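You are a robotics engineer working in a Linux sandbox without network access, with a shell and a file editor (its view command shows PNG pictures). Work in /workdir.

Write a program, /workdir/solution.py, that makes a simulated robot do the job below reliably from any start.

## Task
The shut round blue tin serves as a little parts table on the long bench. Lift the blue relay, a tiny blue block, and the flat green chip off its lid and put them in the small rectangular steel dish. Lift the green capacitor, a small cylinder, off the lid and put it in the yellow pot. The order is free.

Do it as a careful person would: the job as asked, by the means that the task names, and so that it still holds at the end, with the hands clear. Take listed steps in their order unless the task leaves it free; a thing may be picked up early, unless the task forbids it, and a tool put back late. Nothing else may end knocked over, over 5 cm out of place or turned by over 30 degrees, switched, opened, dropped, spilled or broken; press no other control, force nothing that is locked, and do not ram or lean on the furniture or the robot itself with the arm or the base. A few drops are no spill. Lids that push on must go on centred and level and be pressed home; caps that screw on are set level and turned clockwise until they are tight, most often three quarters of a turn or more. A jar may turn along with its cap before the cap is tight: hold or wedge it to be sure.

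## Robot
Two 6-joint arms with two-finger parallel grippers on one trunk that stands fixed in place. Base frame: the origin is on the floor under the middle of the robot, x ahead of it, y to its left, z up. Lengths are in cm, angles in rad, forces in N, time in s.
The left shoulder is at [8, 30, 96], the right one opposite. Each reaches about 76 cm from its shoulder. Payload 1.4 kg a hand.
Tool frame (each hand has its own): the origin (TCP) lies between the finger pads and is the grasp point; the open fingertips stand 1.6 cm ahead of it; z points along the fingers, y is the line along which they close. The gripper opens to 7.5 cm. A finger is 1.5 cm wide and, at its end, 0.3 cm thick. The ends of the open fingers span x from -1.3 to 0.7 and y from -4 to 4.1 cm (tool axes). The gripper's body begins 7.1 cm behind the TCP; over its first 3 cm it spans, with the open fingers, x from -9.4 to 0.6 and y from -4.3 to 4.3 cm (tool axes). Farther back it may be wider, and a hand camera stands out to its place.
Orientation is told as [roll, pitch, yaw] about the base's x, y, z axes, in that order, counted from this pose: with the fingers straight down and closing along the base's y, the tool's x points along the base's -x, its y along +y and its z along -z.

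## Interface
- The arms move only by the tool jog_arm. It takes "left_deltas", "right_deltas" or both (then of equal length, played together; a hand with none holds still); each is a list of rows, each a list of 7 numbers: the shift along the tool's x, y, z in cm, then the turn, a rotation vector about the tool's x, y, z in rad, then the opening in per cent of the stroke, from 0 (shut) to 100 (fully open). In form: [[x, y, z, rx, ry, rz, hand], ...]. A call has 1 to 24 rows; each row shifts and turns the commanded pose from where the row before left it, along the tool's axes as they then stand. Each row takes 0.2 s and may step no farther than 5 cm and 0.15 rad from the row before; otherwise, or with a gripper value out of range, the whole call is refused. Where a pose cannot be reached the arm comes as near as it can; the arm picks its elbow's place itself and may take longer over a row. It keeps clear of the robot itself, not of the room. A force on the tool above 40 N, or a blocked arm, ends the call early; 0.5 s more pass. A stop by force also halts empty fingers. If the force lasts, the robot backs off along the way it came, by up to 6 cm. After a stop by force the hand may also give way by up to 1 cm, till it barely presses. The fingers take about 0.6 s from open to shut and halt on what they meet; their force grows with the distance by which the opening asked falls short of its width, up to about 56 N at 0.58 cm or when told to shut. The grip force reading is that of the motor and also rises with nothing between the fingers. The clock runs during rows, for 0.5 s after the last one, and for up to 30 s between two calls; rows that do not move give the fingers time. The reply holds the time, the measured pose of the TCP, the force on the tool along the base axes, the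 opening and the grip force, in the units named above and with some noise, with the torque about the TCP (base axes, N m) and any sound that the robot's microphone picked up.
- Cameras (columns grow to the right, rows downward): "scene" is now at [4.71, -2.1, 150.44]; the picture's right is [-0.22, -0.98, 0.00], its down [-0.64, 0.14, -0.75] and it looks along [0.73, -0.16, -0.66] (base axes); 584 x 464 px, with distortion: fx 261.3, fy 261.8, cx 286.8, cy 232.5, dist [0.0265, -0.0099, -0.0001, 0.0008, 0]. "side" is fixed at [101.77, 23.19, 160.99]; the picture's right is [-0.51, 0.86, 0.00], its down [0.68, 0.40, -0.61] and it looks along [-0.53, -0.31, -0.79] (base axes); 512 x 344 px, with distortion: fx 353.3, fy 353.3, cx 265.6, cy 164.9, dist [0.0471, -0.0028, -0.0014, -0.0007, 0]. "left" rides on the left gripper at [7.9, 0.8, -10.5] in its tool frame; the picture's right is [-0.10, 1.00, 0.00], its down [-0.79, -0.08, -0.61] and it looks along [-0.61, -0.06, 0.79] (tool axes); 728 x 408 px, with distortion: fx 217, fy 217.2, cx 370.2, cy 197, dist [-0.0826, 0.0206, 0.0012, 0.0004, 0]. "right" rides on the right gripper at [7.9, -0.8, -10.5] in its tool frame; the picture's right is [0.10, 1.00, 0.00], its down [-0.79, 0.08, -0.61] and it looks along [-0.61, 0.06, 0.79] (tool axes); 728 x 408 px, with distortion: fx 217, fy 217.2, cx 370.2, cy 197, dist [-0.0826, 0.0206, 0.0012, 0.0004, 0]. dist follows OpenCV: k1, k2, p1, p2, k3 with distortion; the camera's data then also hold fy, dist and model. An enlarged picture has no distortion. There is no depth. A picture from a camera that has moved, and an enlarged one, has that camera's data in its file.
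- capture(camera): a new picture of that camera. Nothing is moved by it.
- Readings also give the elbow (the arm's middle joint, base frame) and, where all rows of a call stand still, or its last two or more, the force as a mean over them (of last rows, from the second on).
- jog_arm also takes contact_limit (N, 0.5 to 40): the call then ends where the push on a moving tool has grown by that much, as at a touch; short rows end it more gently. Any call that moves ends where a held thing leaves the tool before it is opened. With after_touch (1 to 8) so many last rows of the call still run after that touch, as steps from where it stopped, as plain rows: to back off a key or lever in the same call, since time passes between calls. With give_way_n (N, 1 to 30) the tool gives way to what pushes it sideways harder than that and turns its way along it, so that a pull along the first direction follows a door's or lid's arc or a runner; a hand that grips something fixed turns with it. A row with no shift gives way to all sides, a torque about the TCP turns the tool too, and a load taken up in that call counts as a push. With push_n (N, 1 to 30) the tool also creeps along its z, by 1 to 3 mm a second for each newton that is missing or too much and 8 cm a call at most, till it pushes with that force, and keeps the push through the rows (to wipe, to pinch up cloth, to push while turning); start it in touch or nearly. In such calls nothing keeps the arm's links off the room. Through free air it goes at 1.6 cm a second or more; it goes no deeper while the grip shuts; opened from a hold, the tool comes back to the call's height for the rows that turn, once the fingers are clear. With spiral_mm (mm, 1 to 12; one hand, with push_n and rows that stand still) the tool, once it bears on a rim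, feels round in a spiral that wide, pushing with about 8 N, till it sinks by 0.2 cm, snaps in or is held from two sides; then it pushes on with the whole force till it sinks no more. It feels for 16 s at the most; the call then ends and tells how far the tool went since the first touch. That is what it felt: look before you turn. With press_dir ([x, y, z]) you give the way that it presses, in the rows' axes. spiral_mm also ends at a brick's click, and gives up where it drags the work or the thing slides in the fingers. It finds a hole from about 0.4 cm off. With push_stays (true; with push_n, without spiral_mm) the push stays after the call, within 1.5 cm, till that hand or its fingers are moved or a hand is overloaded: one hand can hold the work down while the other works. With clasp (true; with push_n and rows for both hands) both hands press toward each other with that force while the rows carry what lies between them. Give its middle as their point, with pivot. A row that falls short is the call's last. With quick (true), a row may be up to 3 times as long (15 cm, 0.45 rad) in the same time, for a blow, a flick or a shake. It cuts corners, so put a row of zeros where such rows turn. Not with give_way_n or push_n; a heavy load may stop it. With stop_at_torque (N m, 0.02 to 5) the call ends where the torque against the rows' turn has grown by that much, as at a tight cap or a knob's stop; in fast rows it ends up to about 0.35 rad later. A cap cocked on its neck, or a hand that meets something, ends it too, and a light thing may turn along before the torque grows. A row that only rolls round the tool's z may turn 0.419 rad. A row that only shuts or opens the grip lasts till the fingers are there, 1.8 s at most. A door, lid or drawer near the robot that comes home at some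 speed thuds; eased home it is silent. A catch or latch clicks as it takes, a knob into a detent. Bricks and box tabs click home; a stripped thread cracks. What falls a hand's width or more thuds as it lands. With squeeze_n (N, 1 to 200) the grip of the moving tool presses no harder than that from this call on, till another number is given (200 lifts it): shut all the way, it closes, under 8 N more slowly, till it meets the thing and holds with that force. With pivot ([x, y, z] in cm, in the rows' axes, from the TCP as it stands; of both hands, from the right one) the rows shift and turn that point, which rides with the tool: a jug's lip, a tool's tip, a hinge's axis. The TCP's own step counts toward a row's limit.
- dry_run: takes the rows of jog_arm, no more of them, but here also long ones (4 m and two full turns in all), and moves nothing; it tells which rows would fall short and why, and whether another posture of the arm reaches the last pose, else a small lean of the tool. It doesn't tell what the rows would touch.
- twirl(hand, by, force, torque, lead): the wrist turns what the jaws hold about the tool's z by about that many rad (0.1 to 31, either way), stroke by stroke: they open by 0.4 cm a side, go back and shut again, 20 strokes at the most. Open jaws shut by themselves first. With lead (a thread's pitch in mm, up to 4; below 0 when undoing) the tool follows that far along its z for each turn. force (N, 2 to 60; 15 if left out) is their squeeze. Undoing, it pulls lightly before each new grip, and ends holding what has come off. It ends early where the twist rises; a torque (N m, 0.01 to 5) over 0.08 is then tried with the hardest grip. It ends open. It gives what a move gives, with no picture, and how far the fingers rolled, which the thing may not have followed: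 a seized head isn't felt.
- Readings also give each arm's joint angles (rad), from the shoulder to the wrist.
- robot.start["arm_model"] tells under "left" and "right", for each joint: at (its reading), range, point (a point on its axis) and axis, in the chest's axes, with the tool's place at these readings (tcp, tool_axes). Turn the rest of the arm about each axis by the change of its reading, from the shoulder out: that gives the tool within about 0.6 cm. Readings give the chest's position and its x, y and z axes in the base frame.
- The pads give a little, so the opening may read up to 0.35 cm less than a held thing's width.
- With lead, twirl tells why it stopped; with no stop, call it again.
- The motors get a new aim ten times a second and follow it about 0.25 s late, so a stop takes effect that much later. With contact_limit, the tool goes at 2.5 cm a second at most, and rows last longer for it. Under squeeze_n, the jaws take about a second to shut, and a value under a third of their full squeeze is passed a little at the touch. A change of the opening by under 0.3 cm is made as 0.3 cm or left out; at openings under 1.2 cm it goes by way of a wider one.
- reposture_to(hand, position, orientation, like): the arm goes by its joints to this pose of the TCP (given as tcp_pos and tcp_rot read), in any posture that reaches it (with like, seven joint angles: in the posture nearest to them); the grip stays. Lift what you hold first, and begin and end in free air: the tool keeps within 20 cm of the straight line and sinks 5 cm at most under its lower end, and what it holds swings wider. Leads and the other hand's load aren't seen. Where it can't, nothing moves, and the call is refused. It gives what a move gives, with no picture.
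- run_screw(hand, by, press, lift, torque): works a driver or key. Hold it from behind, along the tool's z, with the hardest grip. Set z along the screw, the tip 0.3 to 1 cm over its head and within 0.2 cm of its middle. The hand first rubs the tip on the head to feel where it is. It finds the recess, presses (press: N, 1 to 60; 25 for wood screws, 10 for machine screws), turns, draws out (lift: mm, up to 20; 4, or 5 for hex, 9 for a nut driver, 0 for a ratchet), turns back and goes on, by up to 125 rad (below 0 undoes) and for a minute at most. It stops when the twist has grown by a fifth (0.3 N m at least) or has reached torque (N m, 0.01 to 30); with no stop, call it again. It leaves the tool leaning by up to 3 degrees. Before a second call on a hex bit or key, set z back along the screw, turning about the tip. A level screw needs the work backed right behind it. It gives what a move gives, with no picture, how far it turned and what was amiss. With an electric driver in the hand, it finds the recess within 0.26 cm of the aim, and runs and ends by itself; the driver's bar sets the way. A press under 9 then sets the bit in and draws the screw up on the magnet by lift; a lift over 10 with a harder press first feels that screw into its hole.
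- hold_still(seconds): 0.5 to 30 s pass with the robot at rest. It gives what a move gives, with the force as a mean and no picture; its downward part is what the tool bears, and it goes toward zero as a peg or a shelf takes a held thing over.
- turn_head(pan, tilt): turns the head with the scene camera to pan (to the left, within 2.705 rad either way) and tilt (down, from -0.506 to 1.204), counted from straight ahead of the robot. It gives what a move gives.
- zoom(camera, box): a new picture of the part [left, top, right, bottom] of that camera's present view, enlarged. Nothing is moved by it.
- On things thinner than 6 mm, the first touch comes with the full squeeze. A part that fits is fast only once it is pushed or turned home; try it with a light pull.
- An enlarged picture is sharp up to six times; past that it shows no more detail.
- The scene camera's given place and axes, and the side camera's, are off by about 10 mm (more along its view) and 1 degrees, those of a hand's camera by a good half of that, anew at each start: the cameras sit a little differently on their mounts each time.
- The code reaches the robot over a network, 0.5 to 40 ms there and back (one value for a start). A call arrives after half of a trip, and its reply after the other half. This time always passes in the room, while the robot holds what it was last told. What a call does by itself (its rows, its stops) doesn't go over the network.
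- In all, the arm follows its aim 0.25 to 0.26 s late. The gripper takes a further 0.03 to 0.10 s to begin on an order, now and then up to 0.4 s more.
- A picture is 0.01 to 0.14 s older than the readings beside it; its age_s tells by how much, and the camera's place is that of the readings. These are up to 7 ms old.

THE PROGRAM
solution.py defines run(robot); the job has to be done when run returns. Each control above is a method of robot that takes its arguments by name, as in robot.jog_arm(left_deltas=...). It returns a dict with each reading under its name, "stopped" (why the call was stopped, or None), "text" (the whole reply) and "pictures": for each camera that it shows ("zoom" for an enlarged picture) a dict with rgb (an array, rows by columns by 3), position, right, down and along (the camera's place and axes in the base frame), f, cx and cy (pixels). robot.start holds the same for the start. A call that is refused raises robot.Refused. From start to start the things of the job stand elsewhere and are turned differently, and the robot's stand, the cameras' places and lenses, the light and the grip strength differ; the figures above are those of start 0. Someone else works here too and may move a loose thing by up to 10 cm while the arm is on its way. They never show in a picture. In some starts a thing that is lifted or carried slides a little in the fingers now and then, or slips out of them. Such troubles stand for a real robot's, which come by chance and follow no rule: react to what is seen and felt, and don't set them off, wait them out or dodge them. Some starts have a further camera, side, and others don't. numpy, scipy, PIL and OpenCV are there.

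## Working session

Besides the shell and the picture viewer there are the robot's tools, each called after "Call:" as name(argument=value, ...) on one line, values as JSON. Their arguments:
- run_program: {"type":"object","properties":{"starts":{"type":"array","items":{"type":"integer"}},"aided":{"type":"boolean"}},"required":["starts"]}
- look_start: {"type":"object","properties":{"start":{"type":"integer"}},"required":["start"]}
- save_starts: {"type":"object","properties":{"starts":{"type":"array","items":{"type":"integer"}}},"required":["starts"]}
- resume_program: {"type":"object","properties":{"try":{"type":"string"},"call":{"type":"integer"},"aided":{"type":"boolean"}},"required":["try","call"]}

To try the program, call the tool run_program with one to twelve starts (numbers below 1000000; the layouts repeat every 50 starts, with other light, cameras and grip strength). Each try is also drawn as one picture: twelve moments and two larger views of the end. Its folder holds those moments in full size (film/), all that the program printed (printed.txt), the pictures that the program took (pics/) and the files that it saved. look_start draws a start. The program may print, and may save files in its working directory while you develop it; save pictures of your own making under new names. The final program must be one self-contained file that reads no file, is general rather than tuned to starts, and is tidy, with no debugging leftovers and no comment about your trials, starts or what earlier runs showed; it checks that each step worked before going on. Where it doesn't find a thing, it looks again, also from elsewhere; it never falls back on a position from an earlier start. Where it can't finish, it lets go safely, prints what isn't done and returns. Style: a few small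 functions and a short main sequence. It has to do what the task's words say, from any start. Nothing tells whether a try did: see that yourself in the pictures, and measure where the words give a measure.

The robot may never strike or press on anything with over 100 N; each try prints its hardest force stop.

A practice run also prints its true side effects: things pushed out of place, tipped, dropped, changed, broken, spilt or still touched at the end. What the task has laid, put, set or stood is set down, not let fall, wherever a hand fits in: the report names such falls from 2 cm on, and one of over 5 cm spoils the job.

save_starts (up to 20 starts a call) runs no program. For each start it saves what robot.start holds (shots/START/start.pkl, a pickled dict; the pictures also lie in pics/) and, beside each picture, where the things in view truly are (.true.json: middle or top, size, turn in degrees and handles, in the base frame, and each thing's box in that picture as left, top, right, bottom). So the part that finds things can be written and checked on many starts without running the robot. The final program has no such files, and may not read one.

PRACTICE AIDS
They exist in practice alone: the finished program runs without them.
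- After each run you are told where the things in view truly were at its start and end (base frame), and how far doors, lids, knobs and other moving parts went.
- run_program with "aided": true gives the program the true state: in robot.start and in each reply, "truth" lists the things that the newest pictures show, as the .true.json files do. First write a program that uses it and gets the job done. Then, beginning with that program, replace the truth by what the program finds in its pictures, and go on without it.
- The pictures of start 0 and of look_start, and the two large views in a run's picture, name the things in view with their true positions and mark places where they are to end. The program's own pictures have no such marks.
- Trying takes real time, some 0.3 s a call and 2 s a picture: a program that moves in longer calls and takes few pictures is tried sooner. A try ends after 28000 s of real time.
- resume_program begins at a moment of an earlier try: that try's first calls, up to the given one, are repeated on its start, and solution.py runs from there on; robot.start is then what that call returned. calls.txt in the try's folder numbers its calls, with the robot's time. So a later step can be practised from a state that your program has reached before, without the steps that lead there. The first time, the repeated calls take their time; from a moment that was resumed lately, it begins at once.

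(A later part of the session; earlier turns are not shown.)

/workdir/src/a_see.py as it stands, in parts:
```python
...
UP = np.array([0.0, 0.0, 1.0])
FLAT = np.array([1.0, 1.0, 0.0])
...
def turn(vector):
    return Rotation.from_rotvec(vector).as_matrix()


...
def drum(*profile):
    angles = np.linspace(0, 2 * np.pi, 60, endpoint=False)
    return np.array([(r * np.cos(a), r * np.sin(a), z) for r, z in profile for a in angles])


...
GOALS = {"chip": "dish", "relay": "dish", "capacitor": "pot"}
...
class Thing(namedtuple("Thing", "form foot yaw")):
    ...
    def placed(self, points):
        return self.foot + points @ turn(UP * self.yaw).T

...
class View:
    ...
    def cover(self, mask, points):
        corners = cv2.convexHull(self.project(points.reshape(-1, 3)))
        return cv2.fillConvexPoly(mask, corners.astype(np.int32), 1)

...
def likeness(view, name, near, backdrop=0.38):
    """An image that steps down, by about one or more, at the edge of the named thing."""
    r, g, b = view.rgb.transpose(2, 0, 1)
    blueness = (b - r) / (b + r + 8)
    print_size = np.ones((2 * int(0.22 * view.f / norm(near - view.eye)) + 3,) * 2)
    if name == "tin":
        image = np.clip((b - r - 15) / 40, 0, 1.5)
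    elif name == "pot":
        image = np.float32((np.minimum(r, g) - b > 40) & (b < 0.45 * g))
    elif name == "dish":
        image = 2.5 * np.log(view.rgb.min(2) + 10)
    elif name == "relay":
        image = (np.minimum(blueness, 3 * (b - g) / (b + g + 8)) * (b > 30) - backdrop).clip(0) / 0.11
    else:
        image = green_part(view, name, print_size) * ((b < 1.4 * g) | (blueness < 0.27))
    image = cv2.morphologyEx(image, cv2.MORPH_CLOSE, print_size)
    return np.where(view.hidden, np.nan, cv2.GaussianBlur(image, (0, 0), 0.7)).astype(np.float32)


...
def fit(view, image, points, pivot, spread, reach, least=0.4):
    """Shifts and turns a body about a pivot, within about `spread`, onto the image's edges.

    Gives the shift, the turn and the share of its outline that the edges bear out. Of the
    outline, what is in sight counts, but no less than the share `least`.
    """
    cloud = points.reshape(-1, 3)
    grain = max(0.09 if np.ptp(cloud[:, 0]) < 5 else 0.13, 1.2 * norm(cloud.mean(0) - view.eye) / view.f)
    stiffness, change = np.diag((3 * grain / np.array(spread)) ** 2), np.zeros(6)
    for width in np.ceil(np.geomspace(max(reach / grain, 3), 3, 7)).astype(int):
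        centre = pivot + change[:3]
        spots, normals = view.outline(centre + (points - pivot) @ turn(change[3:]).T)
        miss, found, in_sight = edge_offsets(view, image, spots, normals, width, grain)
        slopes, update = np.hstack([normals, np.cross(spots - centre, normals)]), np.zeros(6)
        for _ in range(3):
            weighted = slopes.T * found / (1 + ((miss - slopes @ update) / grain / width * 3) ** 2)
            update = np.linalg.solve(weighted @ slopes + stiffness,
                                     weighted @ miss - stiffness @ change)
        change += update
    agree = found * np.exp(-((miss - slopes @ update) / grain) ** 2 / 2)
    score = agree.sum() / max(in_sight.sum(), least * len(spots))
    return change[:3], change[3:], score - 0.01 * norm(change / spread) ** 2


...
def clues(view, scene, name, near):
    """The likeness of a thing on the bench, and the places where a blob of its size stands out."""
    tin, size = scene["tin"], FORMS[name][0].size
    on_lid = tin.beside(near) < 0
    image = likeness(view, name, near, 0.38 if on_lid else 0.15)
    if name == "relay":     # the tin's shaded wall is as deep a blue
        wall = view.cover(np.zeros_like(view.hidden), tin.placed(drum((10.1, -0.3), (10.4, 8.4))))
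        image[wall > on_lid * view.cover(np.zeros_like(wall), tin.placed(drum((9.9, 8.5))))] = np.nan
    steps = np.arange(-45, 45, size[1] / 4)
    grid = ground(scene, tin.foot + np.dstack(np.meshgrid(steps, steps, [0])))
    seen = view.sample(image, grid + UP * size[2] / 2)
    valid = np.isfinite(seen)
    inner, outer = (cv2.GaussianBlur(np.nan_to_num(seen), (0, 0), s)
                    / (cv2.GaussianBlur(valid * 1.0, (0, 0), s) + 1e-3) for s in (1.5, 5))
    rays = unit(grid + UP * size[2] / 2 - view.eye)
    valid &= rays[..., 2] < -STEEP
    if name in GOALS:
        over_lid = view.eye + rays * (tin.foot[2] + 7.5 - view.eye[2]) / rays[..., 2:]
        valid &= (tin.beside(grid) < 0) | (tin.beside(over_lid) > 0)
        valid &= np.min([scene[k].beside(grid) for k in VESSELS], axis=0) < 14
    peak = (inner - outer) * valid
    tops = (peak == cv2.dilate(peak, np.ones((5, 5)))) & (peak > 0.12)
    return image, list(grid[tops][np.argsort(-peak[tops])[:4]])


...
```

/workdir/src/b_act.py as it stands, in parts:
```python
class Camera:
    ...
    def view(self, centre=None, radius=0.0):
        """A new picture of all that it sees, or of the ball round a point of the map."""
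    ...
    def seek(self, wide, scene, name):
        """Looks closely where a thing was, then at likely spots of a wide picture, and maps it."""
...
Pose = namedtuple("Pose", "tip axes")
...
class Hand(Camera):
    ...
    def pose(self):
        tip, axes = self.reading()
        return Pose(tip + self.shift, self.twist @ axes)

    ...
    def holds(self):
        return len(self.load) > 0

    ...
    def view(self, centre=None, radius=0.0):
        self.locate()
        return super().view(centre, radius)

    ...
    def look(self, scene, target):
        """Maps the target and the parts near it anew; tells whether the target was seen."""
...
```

```bash
cd /workdir && cat src/b_act.py
```

```text
class Camera:
    """One of the robot's cameras, which takes enlarged pictures."""

    def __init__(self, robot, name):
        self.robot, self.name = robot, name
        self.frame = View(robot.start["pictures"][name])

    def view(self, centre=None, radius=0.0):
        """A new picture of all that it sees, or of the ball round a point of the map."""
        size = np.array(self.frame.rgb.shape[1::-1])
        low, high = size * 0, size
        if centre is not None:
            half = max(self.frame.f * radius / norm(centre - self.frame.eye), size.min() / 12)
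            middle = self.frame.project(centre).clip(half / 2, size - half / 2)
            low, high = np.maximum(middle - half, 0), np.minimum(middle + half, size)
        reply = self.robot.zoom(camera=self.name, box=[float(v) for v in (*low, *high)])
        return self.locate(View(reply["pictures"]["zoom"]))

    def locate(self, view):
        self.frame.eye, self.frame.axes = view.eye, view.axes
        return view

    def seek(self, wide, scene, name):
        """Looks closely where a thing was, then at likely spots of a wide picture, and maps it."""
        size = FORMS[name][0].size
        known = [scene[name].foot] if name in scene else []
        best, found = GOOD_FIT[name], None
        for spot in known + clues(wide, scene, name, scene["tin"].foot)[1]:
            if best < SURE_FIT and unit(wide.eye - spot)[2] > STEEP:
                view = self.view(spot + UP * size[2] / 2, max(size) + 1.5)
                view.doubt = wide.doubt
                score, thing = find(view, scene, name, spot)
                if thing and known:     # it takes better proof that a thing has moved
                    score += 0.08 if norm(thing.foot - known[0]) < 3.5 else -0.08
                if score > best:
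                    best, found = score, thing
        if found:
            scene[name] = found
        return bool(found)


# ---------------------------------------------------------------- the hands

Pose = namedtuple("Pose", "tip axes")
# A finger's sections in tool axes (z, x of its back, thickness), and the rest of the hand.
FINGER = np.array([(-7.1, -9.4, 2.6), (-5.5, -9.4, 2.4), (-0.7, -2.8, 0.6), (1.6, -0.6, 0.3)])
PALM = np.array([*product((-9.4, -6, -2.5, 1.5), (-5, -2.5, 0, 2.5, 5), (-7.1, -10)),
                 *product((4, 6.5, 9), (-2, 0, 2), (-9.7,)),
                 *product((10.2,), (-2, 0, 2), (-11.3,))]) - TIP
NOTHING = np.zeros((0, 3))


def finger(side, gap):
    """Points on the left (1) or right (-1) finger, from the tip."""
    levels = [*np.arange(1.6, -3, -0.6), -3.5, -4.5, -5.5, -7.1]
    return np.array([(x, side * (gap / 2 + y), z) for z in levels
                     for x in np.linspace(0.6, np.interp(z, FINGER[:, 0], FINGER[:, 1]), 4)
                     for y in (0, np.interp(z, FINGER[:, 0], FINGER[:, 2]))]) - TIP


def orientation(heading, tilt):
    """Tool axes with the fingers leaning by `tilt` from straight down toward `heading`."""
    return Rotation.from_euler("ZY", np.stack([heading, -tilt], -1)).as_matrix() @ DOWN


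def angle_between(a, b):
    return np.arccos(np.clip(((a * b).sum((-1, -2)) - 1) / 2, -1, 1))


class Hand(Camera):
    """An arm with its gripper and camera. Poses are those of the fingertips in the map."""

    def __init__(self, robot, side):
        super().__init__(robot, side)
        self.reply, self.opening, self.load = robot.start, 7.5, NOTHING
        self.shift, self.twist = np.zeros(3), np.eye(3)     # from the readings to the map
        self.aim = tip, axes = self.reading()
        self.mount = Pose(axes.T @ (self.frame.eye - tip), axes.T @ self.frame.axes)
        model = robot.start["arm_model"][side]
        joints = np.array(model["point"]) + robot.start["chest position"]
        roll = np.array(model["axis"][6])
        wrist = joints[6] + roll * ((joints[5] - joints[6]) @ roll)
        self.shoulder = np.append(joints[0, :2], joints[1, 2])
        self.links = norm(np.diff([self.shoulder, *joints[[1, 3, 4]], wrist], axis=0), axis=1)
        self.wrist = axes.T @ (wrist - tip)
        self.outward = np.sign(self.shoulder[1])

    def reading(self):
        axes = Rotation.from_euler("xyz", self.reply[self.name + "_tcp_rot"]).as_matrix() @ DOWN
        return Pose(self.reply[self.name + "_tcp_pos"] + axes @ TIP, axes)

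    def pose(self):
        tip, axes = self.reading()
        return Pose(tip + self.shift, self.twist @ axes)

    def gap(self):
        return self.reply[self.name + "_finger_gap"]

    def holds(self):
        return len(self.load) > 0

    def slack(self, tips, axes):
        """How far poses lie within the arm's stretch and the range of its wrist."""
        offset, upper, fore, neck = self.links
        axes = self.twist.T @ axes
        wrist = tips - self.shift + axes @ self.wrist - self.shoulder
        out = unit(wrist * FLAT)
        pitch = np.arctan2(axes[:, 2, 2], (axes[:, :, 2] * out).sum(1))
        far = (wrist * out).sum(1) - offset - neck * np.cos(pitch)
        high = wrist[:, 2] - neck * np.sin(pitch)
        span = np.hypot(far, high)
        elbow = np.arccos(np.clip((span ** 2 + fore ** 2 - upper ** 2) / (2 * span * fore), -1, 1))
        bend = np.arctan2(high, far) - elbow - pitch
        unrolled = out * np.sin(pitch)[:, None] - UP * np.cos(pitch)[:, None]
        roll = np.arccos(np.clip((axes[:, :, 0] * unrolled).sum(1), -1, 1))
        return np.min([upper + fore - span, 15 * (1.75 - bend), 15 * (2.05 - roll)], axis=0)

    def jog(self, rows, **options):
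        for first in range(0, len(rows), 24):
            deltas = [[*map(float, row), self.opening / 0.075] for row in rows[first:first + 24]]
            self.reply = self.robot.jog_arm(**{self.name + "_deltas": deltas}, **options)
            fault = self.reply["stopped"] or "out of reach" * ("out of reach" in self.reply["text"])
            if fault:
                self.aim = self.reading()
            if self.holds() and self.gap() < 0.6:
                self.load, fault = NOTHING, "it slipped out of the fingers"
            if fault:
                raise Trouble(fault)

    def grip(self, opening):
        self.opening, self.load = opening, NOTHING
        self.jog([np.zeros(6)], squeeze_n=12)

    def move(self, *poses, step=2.0):
        """Goes through the poses along straight lines."""
        rows = []
        for tip, axes in poses:
            start, goal = self.aim, Pose(tip - self.shift, self.twist.T @ axes)
            swing = Rotation.from_matrix(start.axes.T @ goal.axes).as_rotvec()
            count = int(max(norm(goal.tip - start.tip) / step, norm(swing) / 0.08)) + 1
            for share in np.linspace(0, 1, count + 1)[1:]:
                to = Pose(start.tip + share * (goal.tip - start.tip), start.axes @ turn(share * swing))
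                stride = self.aim.axes.T @ (to.tip - to.axes @ TIP - self.aim.tip) + TIP
                rows.append(np.append(stride, swing / count))
                self.aim = to
        self.jog(rows)

    def lag(self):
        return self.reading().tip - self.aim.tip

    def nudge(self, tip, axes, step=2.0):
        """A short move that allows for how far the soft arm now trails its command."""
        self.move(Pose(tip - self.lag(), axes), step=step)

    def travel(self, scene, goal):
        """Goes up, across above everything on the bench, and down."""
        here = Pose(self.aim.tip + self.shift, self.twist @ self.aim.axes)
        body = np.vstack([PALM, self.load, np.zeros(3)])
        cruise = scene["tin"].foot[2] + 13.3 - min((body @ p.axes[2]).min() for p in (here, goal))
        above = [Pose(p.tip * FLAT + UP * max(p.tip[2], cruise), p.axes) for p in (here, goal)]
        self.move(*above, goal)

    def parked(self):
        tip = self.shoulder + (28, 4.5 * self.outward, 6)
        return Pose(tip + self.shift, self.twist @ orientation(0.14 * self.outward, 0.35))

    def locate(self, view=None):
        """Sets a picture's camera where the hand is, and masks the fingers and their load."""
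        tip, axes = self.pose()
        self.frame.eye, self.frame.axes = tip + axes @ self.mount.tip, axes @ self.mount.axes
        if view:
            view.eye, view.axes = self.frame.eye, self.frame.axes
            for part in filter(len, (finger(1, self.gap()), finger(-1, self.gap()), self.load)):
                view.cover(view.hidden, tip + part @ axes.T)
            view.hidden = cv2.dilate(view.hidden, np.ones((5, 5)))
        return view

    def view(self, centre=None, radius=0.0):
        self.locate()
        return super().view(centre, radius)

    def calibrate(self):
        """Finds the fingertips in the hand's own camera, against a light background."""
        self.opening = 5.0
        for heading, tilt in product((-0.35, -0.6, -0.1), (0.95, 0.7)):
            self.move(Pose(self.shoulder + (34, 0, 8), orientation(heading * self.outward, tilt)))
            tip, axes = self.pose()
            view = self.view(tip, 3.3)
            grey = view.rgb.mean(2)
            dark = opened(grey < 0.4 * np.percentile(grey, 75), 5)
            shapes = [b[:, 0] for b in blobs(dark) if b[:, 0, 1].max() == len(dark) - 1][:2]
            rays = [view.ray(s[s[:, 1] <= s[:, 1].min() + 1].mean(0) - (0, 1.5))
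                    for s in sorted(shapes, key=lambda s: s[:, 0].mean())]
            if len(rays) == 2:
                depths, miss = np.linalg.lstsq(np.column_stack([-rays[0], rays[1]]),
                                               axes[:, 1] * (self.gap() + 0.3), rcond=None)[:2]
                eye = -axes.T @ (depths @ rays) / 2
                if miss[0] < 0.15 ** 2 and norm(eye - self.mount.tip) < 3.5:
                    self.mount = Pose(eye, self.mount.axes)
                    return
        raise Trouble(f"the {self.name} camera doesn't make out its fingertips")

    def survey(self, scene):
        """A wide picture, from which the hand finds its own place if it shows the tin."""
        tin, view = scene["tin"], self.view()
        shift, twist, score = fit(view, likeness(view, "tin", tin.foot), tin.placed(tin.form.points),
                                  self.pose().tip, [1.5, 1.5, 1.5, 0.06, 0.06, 0.001], 4)
        view.doubt = 1.0
        if score > GOOD_FIT["tin"]:
            self.shift, self.twist = self.shift - shift @ turn(twist), turn(-twist) @ self.twist
            view.doubt = 0.25
        return self.locate(view)

    def look(self, scene, target):
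        """Maps the target and the parts near it anew; tells whether the target was seen."""
        wide = self.survey(scene)
        seen = target == "tin" or self.seek(wide, scene, target)
        for name in GOALS:
            if name != target and name in scene and norm(scene[name].foot - scene[target].foot) < 13:
                self.seek(wide, scene, name)
        return seen


# ---------------------------------------------------------------- planning

TILTS = np.radians(np.arange(10, 63, 4))
HEADINGS = np.radians(np.arange(-150, 151, 10))
Plan = namedtuple("Plan", "tip axes opening merit")


def clearance(scene, tips, axes, body):
    """The least distance from the hand to anything but the ground that its fingers come down on."""
    points = tips[:, None] + body @ axes.transpose(0, 2, 1)
    lifted = points.copy()
    touching = norm(body, axis=-1) < 6
    lifted[..., 2] = np.maximum(points[..., 2], np.where(touching, tips[:, 2:] + 2, 0))
    things = [t for name, t in scene.items() if name != "tin"] + [scene["tin"]._replace(form=KNOB)]
    return np.min([*(thing.distance(points) for thing in things), scene["tin"].distance(lifted),
                   lifted[..., 2] - scene["tin"].foot[2]], axis=(0, 2))


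def best_plan(hand, scene, tips, axes, openings, costs):
    """Of many poses, the one that is within reach, has most room and is least trouble; or None."""
    cruise = tips * FLAT + UP * (scene["tin"].foot[2] + 14)
    slack = np.minimum(hand.slack(tips, axes), hand.slack(cruise, axes))
    here = hand.pose()
    merits = (0.15 * np.minimum(slack, 2.5) - costs - 0.6 * abs(np.arccos(-axes[:, 2, 2]) - 0.4)
              - 0.8 * angle_between(axes, here.axes) - 0.08 * norm(tips - here.tip, axis=1))
    plans = []
    for opening in np.unique(openings):
        body = np.vstack([finger(1, opening), finger(-1, opening), PALM, hand.load])
        ks = np.flatnonzero((openings == opening) & (slack > 1.2))
        ks = ks[np.argsort(-merits[ks])[:2000]]
        for k, room in zip(ks, clearance(scene, tips[ks], axes[ks], body)):
            if room > 0.25:
                plans.append(Plan(tips[k], axes[k], opening, merits[k] + 3 * min(room, 1.0)))
    return max(plans, key=lambda plan: plan.merit, default=None)


def plan_grasp(hand, scene, name):
    """Fingertips on the ground to both sides of the part, best with the pads across its width."""
    part = scene[name]
    length, width, _ = part.form.size
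    sides = HEADINGS if part.form.round else np.arange(4) * np.pi / 2
    skews = [0] if part.form.round else [0, -0.2, 0.2, -0.4, 0.4]
    side, skew, tilt, spare = np.array(list(product(sides, skews, TILTS, (1, 1.5, 2, 2.6)))).T
    excess = (length - width) * abs(np.sin(side)).round()
    axes = orientation(part.yaw + side + skew, tilt)
    tips = part.foot + unit(axes[:, :, 2] * FLAT) * (1.2 * tilt[:, None] - 1)
    costs = 2.5 * abs(skew) + 0.1 * spare + excess ** 2
    return best_plan(hand, scene, tips, axes, width + excess + spare, costs)


def plan_release(hand, scene, target):
    """Where to let go: at one end of the dish, down in the pot's mouth, or on the lid."""
    if target == "dish":
        spots = [((x, y, 0.3), 0.3 * abs(abs(x) - 2.2) + 0.1 * abs(y))
                 for x, y in product((-2.7, -2.2, -1.6, 1.6, 2.2, 2.7), (-1, 0, 1))]
    elif target == "pot":
        out = unit((scene["pot"].foot - hand.shoulder) * FLAT)
        spots = [(out * ahead + UP * (9 - dip), 0.2 * ahead - 0.3 * dip)
                 for ahead, dip in product((0, 0.6, 1.2), range(-1, 5))]
    else:
        spots = [((x, y, 8.8), 0.1 * x) for x, y in product((-6, -3), (-5, -2.5, 0, 2.5, 5))]
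    k, headings, tilts = np.array(list(product(range(len(spots)), HEADINGS, TILTS))).T
    places, costs = (np.array(column, float)[k.astype(int)] for column in zip(*spots))
    axes = orientation(headings, tilts)
    held = np.vstack([hand.load, np.zeros(3)]) @ axes.transpose(0, 2, 1)
    tips = scene[target].placed(places) - held.mean(1) * FLAT - held[..., 2:].min(1) * UP
    costs += abs(headings) * (target == "tin")
    opening = hand.gap() + 0.8 if hand.holds() else 3.0
    return best_plan(hand, scene, tips, axes, np.full(len(tips), opening), costs)


# ---------------------------------------------------------------- the job

def overlook(hand, scene, target, plan):
    """Looks at the target from well above it, and if need be from farther back."""
    for back, height in ((9, 15), (17, 16), (24, 21)):
        foot = (plan.tip + back * plan.axes[:, 2] / plan.axes[2, 2]) * FLAT
        hand.travel(scene, Pose(foot + UP * (scene["tin"].foot[2] + height), plan.axes))
        if hand.look(scene, target):
            return
    raise Trouble(f"the {hand.name} hand doesn't see the {target}")


def home_in(hand, scene, target, planner):
    """Brings the hand to hover over its goal, looking and planning anew after each move."""
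    seen = False
    for step in range(8):
        plan, here, thing = planner(hand, scene, target), hand.pose(), scene[target]
        if plan is None:
            raise Trouble(f"the {hand.name} hand has no clear way to the {target}")
        if not hand.holds():
            hand.opening = plan.opening
        if not seen:
            overlook(hand, scene, target, plan)
            seen, near = True, False
            continue
        above = max(thing.form.size[2] + 1.5 + 2 * hand.holds(), 8.5 - plan.axes[2] @ hand.mount.tip)
        hover = plan.tip * FLAT + UP * max(thing.foot[2] + above, plan.tip[2] + 1)
        miss, swing = norm((hover - here.tip) * FLAT), angle_between(plan.axes, here.axes)
        if near and miss < 0.3 * min(step, 4) and swing < 0.05 * step:
            return plan
        if near and miss < 1.2 and swing < 0.25:
            hand.nudge(hover, plan.axes)
        else:
            hand.travel(scene, Pose(hover, plan.axes))
        seen, near = hand.look(scene, target), True
    raise Trouble(f"the {hand.name} hand doesn't settle over the {target}")


def lower(hand, plan, beyond):
    """Goes down in short steps, at most `beyond` past the plan, and eases off where it touches."""
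    stalls = 0
    while (height := hand.pose().tip[2] - plan.tip[2]) > 0.3 - beyond:
        drop = 0.5 if stalls else np.clip(height - 0.2, 0.5, 1.2)
        hand.nudge(plan.tip + UP * (height - drop), plan.axes, step=0.4)
        stalls = stalls + 1 if hand.pose().tip[2] > plan.tip[2] + height - 0.4 * drop else 0
        if stalls > 1 and hand.lag()[2] > 1.25:
            hand.move(Pose(hand.pose().tip - hand.lag() * FLAT - 0.5 * UP, plan.axes))
            return


def pick(hand, scene, name):
    """Closes the fingers on a part; starts over if they don't get round its middle."""
    for _ in range(3):
        plan = home_in(hand, scene, name, plan_grasp)
        aimed = scene[name].foot - plan.tip
        hand.grip(plan.opening)
        lower(hand, plan, 2.0)
        hand.seek(hand.survey(scene), scene, name)
        (tip, axes), part = hand.pose(), scene[name]
        length, width, height = part.form.size
        if norm((part.foot - tip - aimed) * FLAT) < 0.7 and tip[2] < part.foot[2] + 0.6:
            hand.grip(0)
            if width - 0.22 < hand.gap() < length + 0.4:
                corners = scene.pop(name).placed(block(length, width, 0, height))
                hand.load = (corners - tip) @ axes - (0, (part.foot - tip) @ axes[:, 1], 0)
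                return
            hand.grip(plan.opening)
    raise Trouble(f"the fingers don't get round the {name}")


def put(hand, scene, name, target):
    """Sets the held part down, or lets it go as deep in the pot as the hand fits."""
    plan = home_in(hand, scene, target, plan_release)
    lower(hand, plan, 0.0 if target == "pot" else 2.0)
    if hand.pose().tip[2] > plan.tip[2] + 1.9 and target != "tin":
        raise Trouble(f"something is in the way at the {target}")
    hand.grip(plan.opening)
    scene[name] = Thing(FORMS[name][0], scene["pot"].foot if target == "pot" else plan.tip, 0.0)


def attempt(step, *arguments):
    """Runs a step and tells whether it worked; prints why if it didn't."""
    try:
        step(*arguments)
    except Trouble as why:
        print("Trouble:", why)
        return False
    return True


def park(hand, scene):
    if not attempt(hand.travel, scene, hand.parked()):
        hand.travel(scene, hand.parked())


def transfer(hand, scene, name):
    """Takes one part to its goal; failing that, sets it down on the lid."""
    attempt(pick, hand, scene, name)
    for target in 2 * [GOALS[name]] + 3 * ["tin"]:
        if hand.holds():
            attempt(put, hand, scene, name, target)
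    if hand.holds():
        raise Trouble(f"the {hand.name} hand finds no place for the {name}")
    park(hand, scene)


def is_done(scene, name):
    return name in scene and scene[GOALS[name]].beside(scene[name].foot) < -0.6


def map_vessels(head, scene):
    """Finds the tin, the dish and the pot; gives a wide picture of them."""
    for pan in (0.0, 0.45, -0.45):
        head.robot.turn_head(pan=pan, tilt=0.88)
        tin = find_tin(head.view())
        wide = tin and head.view(tin.foot + (5, 0, 0), 35)
        if tin and (tin := find_tin(wide)):
            scene["tin"] = tin
            if head.seek(wide, scene, "dish") and head.seek(wide, scene, "pot"):
                return wide
    raise Trouble("the tin, the dish and the pot are not all in sight")


def map_bench(head, hands, scene):
    """Brings the whole map up to date. A part that the head misses is sought with the hands."""
    wide = map_vessels(head, scene)
    missing = [name for name in GOALS if not head.seek(wide, scene, name)]
    if "capacitor" in missing and is_done(scene, "capacitor"):      # the pot hides it
        missing.remove("capacitor")
    for hand in hands:
        if missing:
            lookout = scene["tin"].foot + (0, 17 * hand.outward, 18)
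            attempt(hand.travel, scene, Pose(lookout, orientation(-0.8 * hand.outward, 0.6)))
            wide = hand.survey(scene)
            missing = [name for name in missing if not hand.seek(wide, scene, name)]
            park(hand, scene)
    for name in missing:
        scene.pop(name, None)


def next_move(hands, scene, tries):
    """A part still to be moved and a hand that can take it, best one that also reaches its goal."""
    moves = []
    for hand, name in product(hands, GOALS):
        plan = name in scene and not is_done(scene, name) and plan_grasp(hand, scene, name)
        if plan and tries[name] < 4:
            onward = plan_release(hand, scene, GOALS[name])
            merit = plan.merit + (onward.merit if onward else -10) - 2 * tries[name]
            moves.append((merit - 2 * list(GOALS).index(name), hand, name))
    return max(moves, key=lambda move: move[0])[1:] if moves else None


def run(robot):
    head, hands = Camera(robot, "scene"), [Hand(robot, "left"), Hand(robot, "right")]
    scene, tries = {}, dict.fromkeys(GOALS, 0)
    try:
        for hand in hands:
            hand.calibrate()
            hand.move(hand.parked())
        map_bench(head, hands, scene)
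        while move := next_move(hands, scene, tries):
            hand, name = move
            tries[name] += 1
            transfer(hand, scene, name)
            map_bench(head, hands, scene)
    except (Trouble, robot.Refused) as why:
        print("Stopped:", why)
    left = [name for name in GOALS if not is_done(scene, name)]
    print("Not done: " + ", ".join(left) if left else "All three parts are in place.")
```

```bash
cd /workdir && awk 'length > 100 {print FILENAME":"FNR": "length}' src/a_see.py src/b_act.py; cat src/z_dev.py | head -100; cat ev2.sh; python -m pyflakes --version 2>/dev/null
```

```text
src/a_see.py:182: 102
src/a_see.py:208: 105
src/a_see.py:246: 101
src/b_act.py:144: 103
src/b_act.py:208: 101
src/b_act.py:221: 101
src/b_act.py:322: 101


# ================= development harness =================
import pickle as _pk, time as _tm, builtins as _bi
np.set_printoptions(precision=2, suppress=True, linewidth=200)
_LOG, _TXT, _H = [], [], []
def _p(*a): _TXT.append(' '.join(map(str, a)))
def print(*a): _bi.print(f'#{_R.n}', *a); _p('>>>', *a)
_TN = {'tin': 'biscuit tin', 'dish': 'screw dish', 'pot': 'yellow pot', 'chip': 'memory chip', 'relay': 'relay', 'capacitor': 'bulged capacitor'}
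def _ser(t): return None if t is None else (list(dict.fromkeys(f.size for fs in FORMS.values() for f in fs)).index(t.form.size), t.foot.copy(), float(t.yaw))
class _Proxy:
    def __init__(s, r): s.r = r; s.start = r.start; s.Refused = r.Refused; s.n = 0; s.truth = {}; s.shown = {}; s.note(r.start)
    def note(s, rep):
        for t in rep.get('truth', []):
            if t['name'] in _TN.values():
                o = s.shown.setdefault(t['name'], t)
                if norm(np.subtract(o['centre'], t['centre'])) > 0.25 and not (_H and _H[0].holds() and t['name'] not in ('biscuit tin', 'screw dish', 'yellow pot') and norm(np.subtract(t['centre'], _H[0].pose().tip)) < 4.5): _p(f'      TRUTH #{s.n}', t['name'], o['centre'], '->', t['centre'], 'yaw', t['yaw'], 'tilt', t['tilt']); s.shown[t['name']] = t
                s.truth[t['name']] = t
    def __getattr__(s, k):
        def f(**a):
            rep = getattr(s.r, k)(**a); s.n += 1; s.note(rep)
            if k == 'zoom': s.pic = rep['pictures']['zoom']
            if rep.get('stopped') or 'reach' in rep.get('text', ''): _p('   !! call', s.n, k, rep.get('stopped'), [l for l in rep['text'].split('\n') if 'reach' in l or 'sound' in l.lower()])
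            elif k == 'jog_arm' and any(w in rep['text'] for w in ('thud', 'click', 'heard', 'microph')): _p('   !! call', s.n, [l for l in rep['text'].split('\n') if any(w in l for w in ('thud', 'click', 'heard', 'microph'))])
            return rep
        return f
_view = Camera.view
def _v(self, *a):
    v = _view(self, *a); v.n = _R.n; v.pic = _R.pic['rgb']; return v
Camera.view = _v
def _entry(view, scene):
    if not hasattr(view, 'log'):
        view.log = dict(n=view.n, jpg=cv2.imencode('.png', view.pic[:, :, ::-1])[1], eye=view.eye.copy(), axes=view.axes.copy(), f=view.f, middle=view.middle, hidden=np.packbits(view.hidden), doubt=view.doubt,
                        scene={k: _ser(t) for k, t in scene.items()}, fits={}, truth=dict(_R.truth))
        _LOG.append(view.log)
    return view.log
_find = find
def find(view, scene, name, spot):
    r = _find(view, scene, name, spot); e = _entry(view, scene)
    e['fits'][name] = (r[0], _ser(r[1])); e['spot'] = spot
    return r
_seek = Camera.seek
def _s(self, wide, scene, name):
    _entry(wide, scene); k = len(_LOG); old = scene.get(name); ok = _seek(self, wide, scene, name); t = scene.get(name)
    _p(f'      seek {name}', ' '.join(f"#{l['n']}:{l['fits'][name][0]:.2f}" for l in _LOG[k:]), 'NOT FOUND' if not ok else
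       f'foot {t.foot} dz {(t.foot - ground(scene, t.foot))[2]:.2f} yaw {np.degrees(t.yaw):.0f} h {t.form.size[2]}' + (f' MOVED {norm(t.foot - old.foot):.1f}' if old and norm(t.foot - old.foot) > 0.8 else ''))
    return ok
Camera.seek = _s
_fit = fit
def fit(*a):
    global _last
    _last = _fit(*a); return _last
_sv = Hand.survey
def _l(self, scene):
    v = _sv(self, scene); _entry(v, scene)['fits']['tin'] = (_last[2], _ser(scene['tin']))
    _p(f'   #{_R.n} level {_last[2]:.2f} tip', self.pose().tip, 'lag', self.lag(), 'shift', self.shift, 'tw', np.degrees(Rotation.from_matrix(self.twist).as_rotvec())[:2], 'gap %.2f' % self.gap())
    return v
Hand.survey = _l
_home = home_in
def home_in(hand, scene, target, planner):
    def pl(h, s, t):
        t0 = _tm.process_time(); p = planner(h, s, t)
        if p:
            body = np.vstack([finger(1, p.opening), finger(-1, p.opening), PALM, h.load])
            _p('      plan', p.tip, 'head %.0f tilt %.0f open %.1f room %.2f slack %.1f (%.1fs)' % (np.degrees(np.arctan2(p.axes[1, 2], p.axes[0, 2])), np.degrees(np.arccos(-p.axes[2, 2])), p.opening, clearance(s, p.tip[None], p.axes[None], body)[0], h.slack(p.tip[None], p.axes[None])[0], _tm.process_time() - t0))
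        return p
    _p(' home_in', hand.name, target)
    return _home(hand, scene, target, pl)
_lower = lower
def lower(hand, plan, *a):
    j = hand.jog; rec = []
    def jj(rows, **o):
        j(rows, **o); rec.append((hand.pose().tip - plan.tip, hand.lag()[2], hand.reply[hand.name + '_ft_force'][2]))
    hand.jog = jj
    try: return _lower(hand, plan, *a)
    finally:
        del hand.jog
        if rec: _p(f'      lower #{_R.n}:', ' '.join(f'{d[2]:.2f}/{l:.2f}' for d, l, f in rec), 'end', rec[-1][0], 'Fmax %.1f' % max(f for d, l, f in rec))
_grip = Hand.grip
def _g(self, o):
    _H[:] = [self]; t = self.pose().tip; _grip(self, o); _p(f'   #{_R.n} grip {o:.2f} -> gap {self.gap():.2f} force', self.reply[self.name + '_grasp_force'], 'tip moved', self.pose().tip - t)
Hand.grip = _g
_cal = Hand.calibrate
def _c(self):
    m = self.mount.tip; n = _R.n; _cal(self); _p('calibrated', self.name, self.mount.tip - m, 'calls', _R.n - n)
Hand.calibrate = _c
_map = map_bench
def map_bench(head, hands, scene):
    _p(f'#{_R.n} MAP'); _map(head, hands, scene); _p('      tin', scene['tin'].foot)
_run = run
def run(robot):
    global _R
    _R = _Proxy(robot); t0 = _tm.process_time()
    try: _run(_R)
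    finally:
        _pk.dump(_LOG, open('views.pkl', 'wb')); print('cpu %.0f s' % (_tm.process_time() - t0)); open('log.txt', 'w').write('\n'.join(_TXT) + '\n')
#!/bin/sh
# notable events of a batch
for r in runs/$1_start*; do grep -E "!!|>>>|NOT FOUND|MOVED ([3-9]|1[0-9])" $r/log.txt | grep -v "cpu\|All three\|thud\|seek capacitor #[0-9]*:0.00 NOT" | cut -c1-150 | sed "s|^ *|${r#*start}: |"; done
```

```bash
cd /workdir && cp -r src src_016 && python - <<'E'
def sub(path, pairs):
    s = open(path).read()
    for a, b in pairs:
        assert s.count(a) == 1, a
        s = s.replace(a, b)
    open(path, 'w').write(s)
sub('src/a_see.py', [
('''        image = (np.minimum(blueness, 3 * (b - g) / (b + g + 8)) * (b > 30) - backdrop).clip(0) / 0.11
''', '''        deep_blue = np.minimum(blueness, 3 * (b - g) / (b + g + 8)) * (b > 30)
        image = (deep_blue - backdrop).clip(0) / 0.11
'''),
('''    grain = max(0.09 if np.ptp(cloud[:, 0]) < 5 else 0.13, 1.2 * norm(cloud.mean(0) - view.eye) / view.f)
''', '''    pixel = norm(cloud.mean(0) - view.eye) / view.f
    grain = max(0.09 if np.ptp(cloud[:, 0]) < 5 else 0.13, 1.2 * pixel)
'''),
('''        image[wall > on_lid * view.cover(np.zeros_like(wall), tin.placed(drum((9.9, 8.5))))] = np.nan
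''', '''        lid = view.cover(np.zeros_like(view.hidden), tin.placed(drum((9.9, 8.5))))
        image[wall > on_lid * lid] = np.nan
'''),
])
sub('src/b_act.py', [
('''                to = Pose(start.tip + share * (goal.tip - start.tip), start.axes @ turn(share * swing))
''', '''                to = Pose(start.tip + share * (goal.tip - start.tip),
                          start.axes @ turn(share * swing))
'''),
('''        shift, twist, score = fit(view, likeness(view, "tin", tin.foot), tin.placed(tin.form.points),
                                  self.pose().tip, [1.5, 1.5, 1.5, 0.06, 0.06, 0.001], 4)
''', '''        image, spread = likeness(view, "tin", tin.foot), [1.5, 1.5, 1.5, 0.06, 0.06, 0.001]
        shift, twist, score = fit(view, image, tin.placed(tin.form.points), self.pose().tip, spread, 4)
'''.replace('''        shift, twist, score = fit(view, image, tin.placed(tin.form.points), self.pose().tip, spread, 4)
''', '''        shift, twist, score = fit(view, image, tin.placed(tin.form.points), self.pose().tip,
                                  spread, 4)
''')),
('''        for name in GOALS:
            if name != target and name in scene and norm(scene[name].foot - scene[target].foot) < 13:
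                self.seek(wide, scene, name)
''', '''        for name in [part for part in GOALS if part in scene and part != target]:
            if norm(scene[name].foot - scene[target].foot) < 13:
                self.seek(wide, scene, name)
'''),
('''    seen = False
    for step in range(8):
''', '''    seen = hovering = False
    for step in range(8):
'''),
('''            seen, near = True, False
            continue
        above = max(thing.form.size[2] + 1.5 + 2 * hand.holds(), 8.5 - plan.axes[2] @ hand.mount.tip)
        hover = plan.tip * FLAT + UP * max(thing.foot[2] + above, plan.tip[2] + 1)
''', '''            seen, hovering = True, False
            continue
        clear = thing.form.size[2] + 1.5 + 2 * hand.holds()
        above = max(clear, 8.5 - plan.axes[2] @ hand.mount.tip)     # the camera has to see it
        hover = plan.tip * FLAT + UP * max(thing.foot[2] + above, plan.tip[2] + 1)
'''),
('''        if near and miss < 0.3 * min(step, 4)''', '''        if hovering and miss < 0.3 * min(step, 4)'''),
('''        if near and miss < 1.2 and''', '''        if hovering and miss < 1.2 and'''),
('''        seen, near = hand.look(scene, target), True''', '''        seen, hovering = hand.look(scene, target), True'''),
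])
E
awk 'length > 100 {print FILENAME":"FNR": "length}' src/a_see.py src/b_act.py; ./mk.sh; ls runs | sed 's/.*start//' | sort -n | uniq | tr '\n' ' '
```

```text
847 solution.py
0 1 2 3 4 5 6 7 8 9 10 11 12 13 14 15 16 17 18 19 20 21 22 23 24 25 26 27 28 29 53 54 55 57 59 60 61 62 64 65 66 68 70 71 72 74 100 101 102 103 104 105 106 107 108 109 110 111 112 113 114 124 125 
```

Call:
run_program(starts=[115,116,117,118,119,120,121,122,123,126,127,128], aided=true)

```text
start 115: the program ran to its end; ended at 18 s after 17 calls; force stops 0; side effects: none; picture: runs/017_start115/film.png
truly, at the start (base frame, cm): bulged capacitor middle [50.9, -3.9, 88.2], turned 180.0 degrees; yellow pot middle [49.7, -16.4, 83.0], turned -101.0 degrees; relay middle [48.7, 4.0, 87.8], turned -180.0 degrees; screw dish middle [50.8, 23.6, 78.9], turned -99.0 degrees; memory chip middle [55.0, 7.8, 87.3], turned -180.0 degrees; lid middle [55.0, 1.0, 86.8], turned -180.0 degrees; biscuit tin middle [55.0, 1.0, 82.2], turned -180.0 degrees; power board middle [74.0, -48.0, 81.3], turned -87.0 degrees; timing board middle [63.0, -66.0, 80.6], turned -85.0 degrees
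truly, at the end (base frame, cm): bulged capacitor middle [50.9, -3.9, 88.2], turned 180.0 degrees; yellow pot middle [49.7, -16.4, 83.0], turned -101.0 degrees; relay middle [48.7, 4.0, 87.8], turned -180.0 degrees; screw dish middle [50.8, 23.6, 78.9], turned -99.0 degrees; memory chip middle [55.0, 7.8, 87.3], turned -180.0 degrees; lid middle [55.0, 1.0, 86.8], turned -180.0 degrees; biscuit tin middle [55.0, 1.0, 82.2], turned -180.0 degrees
#17 Stopped: the right camera doesn't make out its fingertips
#17 Not done: chip, relay, capacitor
#17 cpu 0 s

start 116: the program ran to its end; ended at 141 s after 150 calls; force stops 0; side effects: none; picture: runs/017_start116/film.png
truly, at the start (base frame, cm): bulged capacitor middle [50.9, -3.9, 88.2], turned 180.0 degrees; yellow pot middle [50.3, -22.4, 83.0], turned -27.0 degrees; relay middle [48.7, 4.0, 87.8], turned -180.0 degrees; screw dish middle [49.1, 20.5, 78.9], turned -1.0 degrees; memory chip middle [55.0, 7.8, 87.3], turned -180.0 degrees; lid middle [55.0, 1.0, 86.8], turned -180.0 degrees; biscuit tin middle [55.0, 1.0, 82.2], turned -180.0 degrees; power board middle [74.0, -48.0, 81.3], turned -87.0 degrees; timing board middle [63.0, -66.0, 80.6], turned -85.0 degrees
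truly, at the end (base frame, cm): bulged capacitor middle [50.8, -21.8, 79.2], turned -103.0 degrees; yellow pot middle [50.4, -22.4, 83.0], turned -27.0 degrees; relay middle [51.1, 20.7, 79.3], turned 178.0 degrees; screw dish middle [49.2, 20.5, 78.9], turned -1.0 degrees; memory chip middle [47.4, 20.5, 78.7], turned 179.0 degrees; lid middle [55.0, 1.0, 86.8], turned 180.0 degrees
#150 All three parts are in place.
#150 cpu 14 s

start 117: the program ran to its end; ended at 137 s after 153 calls; force stops 0; side effects: none; picture: runs/017_start117/film.png
truly, at the start (base frame, cm): bulged capacitor middle [50.9, -8.9, 88.2], turned 180.0 degrees; yellow pot middle [71.0, -24.4, 83.0], turned 68.0 degrees; relay middle [48.7, -1.0, 87.8], turned -180.0 degrees; screw dish middle [52.9, 14.4, 78.9], turned 58.0 degrees; memory chip middle [55.0, 2.8, 87.3], turned -180.0 degrees; lid middle [55.0, -4.0, 86.8], turned -180.0 degrees; biscuit tin middle [55.0, -4.0, 82.2], turned -180.0 degrees; power board middle [74.0, -53.0, 81.3], turned -87.0 degrees
truly, at the end (base frame, cm): bulged capacitor middle [70.6, -24.0, 79.2], turned -170.0 degrees; yellow pot middle [71.2, -24.3, 83.0], turned 69.0 degrees; relay middle [52.9, 16.7, 79.3], turned -129.0 degrees; screw dish middle [52.8, 14.6, 78.9], turned 59.0 degrees; memory chip middle [51.7, 13.4, 78.7], turned -169.0 degrees; lid middle [55.0, -4.0, 86.8], turned 180.0 degrees; biscuit tin middle [55.0, -4.0, 82.2], turned 180.0 degrees
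#153 All three parts are in place.
#153 cpu 13 s

start 118: the program ran to its end; ended at 201 s after 232 calls; force stops 0; side effects: none; picture: runs/017_start118/film.png
truly, at the start (base frame, cm): bulged capacitor middle [50.9, -3.9, 88.2], turned 180.0 degrees; yellow pot middle [74.2, -23.6, 83.0], turned -153.0 degrees; relay middle [48.7, 4.0, 87.8], turned -180.0 degrees; screw dish middle [64.9, 23.0, 78.9], turned -102.0 degrees; memory chip middle [55.0, 7.8, 87.3], turned -180.0 degrees; lid middle [55.0, 1.0, 86.8], turned -180.0 degrees; biscuit tin middle [55.0, 1.0, 82.2], turned -180.0 degrees; power board middle [74.0, -48.0, 81.3], turned -87.0 degrees; timing board middle [63.0, -66.0, 80.6], turned -85.0 degrees
truly, at the end (base frame, cm): bulged capacitor middle [74.5, -23.3, 79.2], turned 70.0 degrees; yellow pot middle [74.3, -23.6, 83.0], turned -153.0 degrees; relay middle [65.5, 25.2, 79.3], turned 176.0 degrees; screw dish middle [65.3, 23.0, 78.9], turned -103.0 degrees; memory chip middle [65.1, 21.4, 78.7], turned 164.0 degrees; lid middle [55.1, 1.0, 86.8], turned 179.0 degrees
#183 Trouble: the fingers don't get round the capacitor
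#232 All three parts are in place.
#232 cpu 16 s

start 119: the program ran to its end; ended at 138 s after 150 calls; force stops 0; side effects: none; picture: runs/017_start119/film.png
truly, at the start (base frame, cm): bulged capacitor middle [50.9, -3.9, 88.2], turned 180.0 degrees; yellow pot middle [73.3, -24.4, 83.0], turned 163.0 degrees; relay middle [48.7, 4.0, 87.8], turned -180.0 degrees; screw dish middle [63.2, 23.3, 78.9], turned -70.0 degrees; memory chip middle [55.0, 7.8, 87.3], turned -180.0 degrees; lid middle [55.0, 1.0, 86.8], turned -180.0 degrees; biscuit tin middle [55.0, 1.0, 82.2], turned -180.0 degrees; power board middle [74.0, -48.0, 81.3], turned -87.0 degrees; timing board middle [63.0, -66.0, 80.6], turned -85.0 degrees
truly, at the end (base frame, cm): bulged capacitor middle [74.2, -23.9, 79.2], turned -3.0 degrees; yellow pot middle [73.5, -24.4, 83.0], turned 163.0 degrees; relay middle [61.0, 25.4, 79.3], turned -157.0 degrees; screw dish middle [63.3, 23.3, 78.9], turned -70.0 degrees; memory chip middle [64.1, 21.8, 78.7], turned 178.0 degrees; lid middle [55.0, 1.0, 86.8], turned 180.0 degrees
#150 All three parts are in place.
#150 cpu 10 s

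start 120: the program ran to its end; ended at 131 s after 142 calls; force stops 0; side effects: none; picture: runs/017_start120/film.png
truly, at the start (base frame, cm): bulged capacitor middle [50.9, -3.9, 88.2], turned 180.0 degrees; yellow pot middle [63.8, -17.8, 83.0], turned -49.0 degrees; relay middle [48.7, 4.0, 87.8], turned -180.0 degrees; screw dish middle [57.9, 22.7, 78.9], turned -106.0 degrees; memory chip middle [55.0, 7.8, 87.3], turned -180.0 degrees; lid middle [55.0, 1.0, 86.8], turned -180.0 degrees; biscuit tin middle [55.0, 1.0, 82.2], turned -180.0 degrees; power board middle [74.0, -48.0, 81.3], turned -87.0 degrees; timing board middle [63.0, -66.0, 80.6], turned -85.0 degrees
truly, at the end (base frame, cm): bulged capacitor middle [64.3, -16.7, 79.2], turned -62.0 degrees; yellow pot middle [64.0, -17.8, 83.0], turned -49.0 degrees; relay middle [58.4, 25.0, 79.3], turned 168.0 degrees; screw dish middle [58.0, 22.7, 78.9], turned -107.0 degrees; memory chip middle [57.6, 21.3, 78.7], turned 167.0 degrees; lid middle [55.0, 1.0, 86.8], turned 180.0 degrees
#142 All three parts are in place.
#142 cpu 12 s

start 121: the program ran to its end; ended at 290 s after 329 calls; force stops 0; side effects: none; picture: runs/017_start121/film.png
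truly, at the start (base frame, cm): bulged capacitor middle [45.9, -3.9, 88.2], turned 180.0 degrees; yellow pot middle [62.7, -17.1, 83.0], turned -84.0 degrees; relay middle [43.7, 4.0, 87.8], turned -180.0 degrees; screw dish middle [62.5, 20.2, 78.9], turned 73.0 degrees; memory chip middle [50.0, 7.8, 87.3], turned -180.0 degrees; lid middle [50.0, 1.0, 86.8], turned -180.0 degrees; biscuit tin middle [50.0, 1.0, 82.2], turned -180.0 degrees; power board middle [69.0, -48.0, 81.3], turned -87.0 degrees; timing board middle [58.0, -66.0, 80.6], turned -85.0 degrees
truly, at the end (base frame, cm): bulged capacitor middle [62.1, -16.7, 79.2], turned 43.0 degrees; yellow pot middle [63.0, -17.1, 83.0], turned -83.0 degrees; relay middle [55.1, 29.3, 78.8], turned 101.0 degrees; screw dish middle [62.7, 20.2, 78.9], turned 73.0 degrees; memory chip middle [62.6, 18.5, 78.7], turned 158.0 degrees; lid middle [50.0, 1.0, 86.8], turned 180.0 degrees; biscuit tin middle [50.0, 1.0, 82.2], turned -180.0 degrees; power board middle [69.0, -48.0, 81.3], turned -87.0 degrees
#83 Trouble: it slipped out of the fingers
#189 Trouble: the fingers don't get round the relay
#253 Trouble: the fingers don't get round the relay
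#319 Trouble: the fingers don't get round the relay
#329 Not done: relay
#329 cpu 21 s

start 122: the program ran to its end; ended at 137 s after 153 calls; force stops 0; side effects: none; picture: runs/017_start122/film.png
truly, at the start (base frame, cm): bulged capacitor middle [50.9, -8.9, 88.2], turned 180.0 degrees; yellow pot middle [58.1, -27.3, 83.0], turned -76.0 degrees; relay middle [48.7, -1.0, 87.8], turned -180.0 degrees; screw dish middle [61.3, 13.5, 78.9], turned -174.0 degrees; memory chip middle [55.0, 2.8, 87.3], turned -180.0 degrees; lid middle [55.0, -4.0, 86.8], turned -180.0 degrees; biscuit tin middle [55.0, -4.0, 82.2], turned -180.0 degrees; power board middle [74.0, -53.0, 81.3], turned -87.0 degrees
truly, at the end (base frame, cm): bulged capacitor middle [57.5, -27.7, 79.2], turned 132.0 degrees; yellow pot middle [58.2, -27.2, 83.0], turned -76.0 degrees; relay middle [63.5, 13.8, 79.3], turned 179.0 degrees; screw dish middle [61.7, 13.4, 78.9], turned -174.0 degrees; memory chip middle [59.6, 13.4, 78.7], turned 179.0 degrees; lid middle [55.0, -4.0, 86.8], turned 180.0 degrees; biscuit tin middle [55.0, -4.0, 82.2], turned 180.0 degrees
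#153 All three parts are in place.
#153 cpu 13 s

start 123: the program ran to its end; ended at 129 s after 152 calls; force stops 0; side effects: none; picture: runs/017_start123/film.png
truly, at the start (base frame, cm): bulged capacitor middle [45.9, -3.9, 88.2], turned 180.0 degrees; yellow pot middle [56.3, -17.8, 83.0], turned 8.0 degrees; relay middle [43.7, 4.0, 87.8], turned -180.0 degrees; screw dish middle [51.8, 23.2, 78.9], turned 15.0 degrees; memory chip middle [50.0, 7.8, 87.3], turned -180.0 degrees; lid middle [50.0, 1.0, 86.8], turned -180.0 degrees; biscuit tin middle [50.0, 1.0, 82.2], turned -180.0 degrees; power board middle [69.0, -48.0, 81.3], turned -87.0 degrees; timing board middle [58.0, -66.0, 80.6], turned -85.0 degrees
truly, at the end (base frame, cm): bulged capacitor middle [57.6, -18.6, 79.2], turned 52.0 degrees; yellow pot middle [56.6, -17.8, 83.0], turned 9.0 degrees; relay middle [53.4, 23.7, 79.3], turned -166.0 degrees; screw dish middle [51.8, 23.2, 78.9], turned 15.0 degrees; memory chip middle [49.7, 22.7, 78.7], turned -167.0 degrees; lid middle [50.0, 1.0, 86.8], turned 180.0 degrees; biscuit tin middle [50.0, 1.0, 82.2], turned 180.0 degrees; power board middle [69.0, -48.0, 81.3], turned -87.0 degrees
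#152 All three parts are in place.
#152 cpu 13 s

start 126: the program ran to its end; ended at 144 s after 158 calls; force stops 0; side effects: none; picture: runs/017_start126/film.png
truly, at the start (base frame, cm): bulged capacitor middle [50.9, -3.9, 88.2], turned 180.0 degrees; yellow pot middle [66.3, -21.0, 83.0], turned -18.0 degrees; relay middle [48.7, 4.0, 87.8], turned -180.0 degrees; screw dish middle [61.3, 22.9, 78.9], turned 39.0 degrees; memory chip middle [55.0, 7.8, 87.3], turned -180.0 degrees; lid middle [55.0, 1.0, 86.8], turned -180.0 degrees; biscuit tin middle [55.0, 1.0, 82.2], turned -180.0 degrees; power board middle [74.0, -48.0, 81.3], turned -87.0 degrees; timing board middle [63.0, -66.0, 80.6], turned -85.0 degrees
truly, at the end (base frame, cm): bulged capacitor middle [66.5, -20.7, 79.8], turned -14.0 degrees; yellow pot middle [66.7, -21.0, 83.0], turned -17.0 degrees; relay middle [62.0, 24.8, 79.3], turned -143.0 degrees; screw dish middle [61.3, 22.9, 78.9], turned 39.0 degrees; memory chip middle [60.5, 21.5, 78.7], turned -159.0 degrees; lid middle [55.0, 1.0, 86.8], turned 180.0 degrees
#158 All three parts are in place.
#158 cpu 12 s

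start 127: the program ran to its end; ended at 144 s after 157 calls; force stops 0; side effects: none; picture: runs/017_start127/film.png
truly, at the start (base frame, cm): bulged capacitor middle [45.9, -8.9, 88.2], turned 180.0 degrees; yellow pot middle [57.5, -21.4, 83.0], turned -7.0 degrees; relay middle [43.7, -1.0, 87.8], turned -180.0 degrees; screw dish middle [52.9, 19.3, 78.9], turned -27.0 degrees; memory chip middle [50.0, 2.8, 87.3], turned -180.0 degrees; lid middle [50.0, -4.0, 86.8], turned -180.0 degrees; biscuit tin middle [50.0, -4.0, 82.2], turned -180.0 degrees; power board middle [69.0, -53.0, 81.3], turned -87.0 degrees
truly, at the end (base frame, cm): bulged capacitor middle [58.0, -22.4, 79.8], turned 43.0 degrees; yellow pot middle [57.4, -21.5, 83.0], turned -8.0 degrees; relay middle [54.6, 19.4, 79.3], turned 174.0 degrees; screw dish middle [52.4, 19.2, 78.9], turned -27.0 degrees; memory chip middle [51.3, 20.0, 78.7], turned 177.0 degrees; lid middle [50.0, -4.0, 86.8], turned 180.0 degrees; biscuit tin middle [50.0, -4.0, 82.2], turned -180.0 degrees
#157 All three parts are in place.
#157 cpu 13 s

start 128: the program ran to its end; ended at 137 s after 155 calls; force stops 0; side effects: none; picture: runs/017_start128/film.png
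truly, at the start (base frame, cm): bulged capacitor middle [50.9, -3.9, 88.2], turned 180.0 degrees; yellow pot middle [67.4, -24.9, 83.0], turned -88.0 degrees; relay middle [48.7, 4.0, 87.8], turned -180.0 degrees; screw dish middle [63.9, 17.1, 78.9], turned -175.0 degrees; memory chip middle [55.0, 7.8, 87.3], turned -180.0 degrees; lid middle [55.0, 1.0, 86.8], turned -180.0 degrees; biscuit tin middle [55.0, 1.0, 82.2], turned -180.0 degrees; power board middle [74.0, -48.0, 81.3], turned -87.0 degrees; timing board middle [63.0, -66.0, 80.6], turned -85.0 degrees
truly, at the end (base frame, cm): bulged capacitor middle [67.3, -25.8, 79.2], turned -94.0 degrees; yellow pot middle [67.9, -24.9, 83.0], turned -87.0 degrees; relay middle [61.6, 16.7, 79.3], turned 180.0 degrees; screw dish middle [64.2, 17.0, 78.9], turned -175.0 degrees; memory chip middle [66.3, 17.2, 78.7], turned 179.0 degrees; lid middle [55.0, 1.0, 86.8], turned 180.0 degrees
#155 All three parts are in place.
#155 cpu 13 s
```

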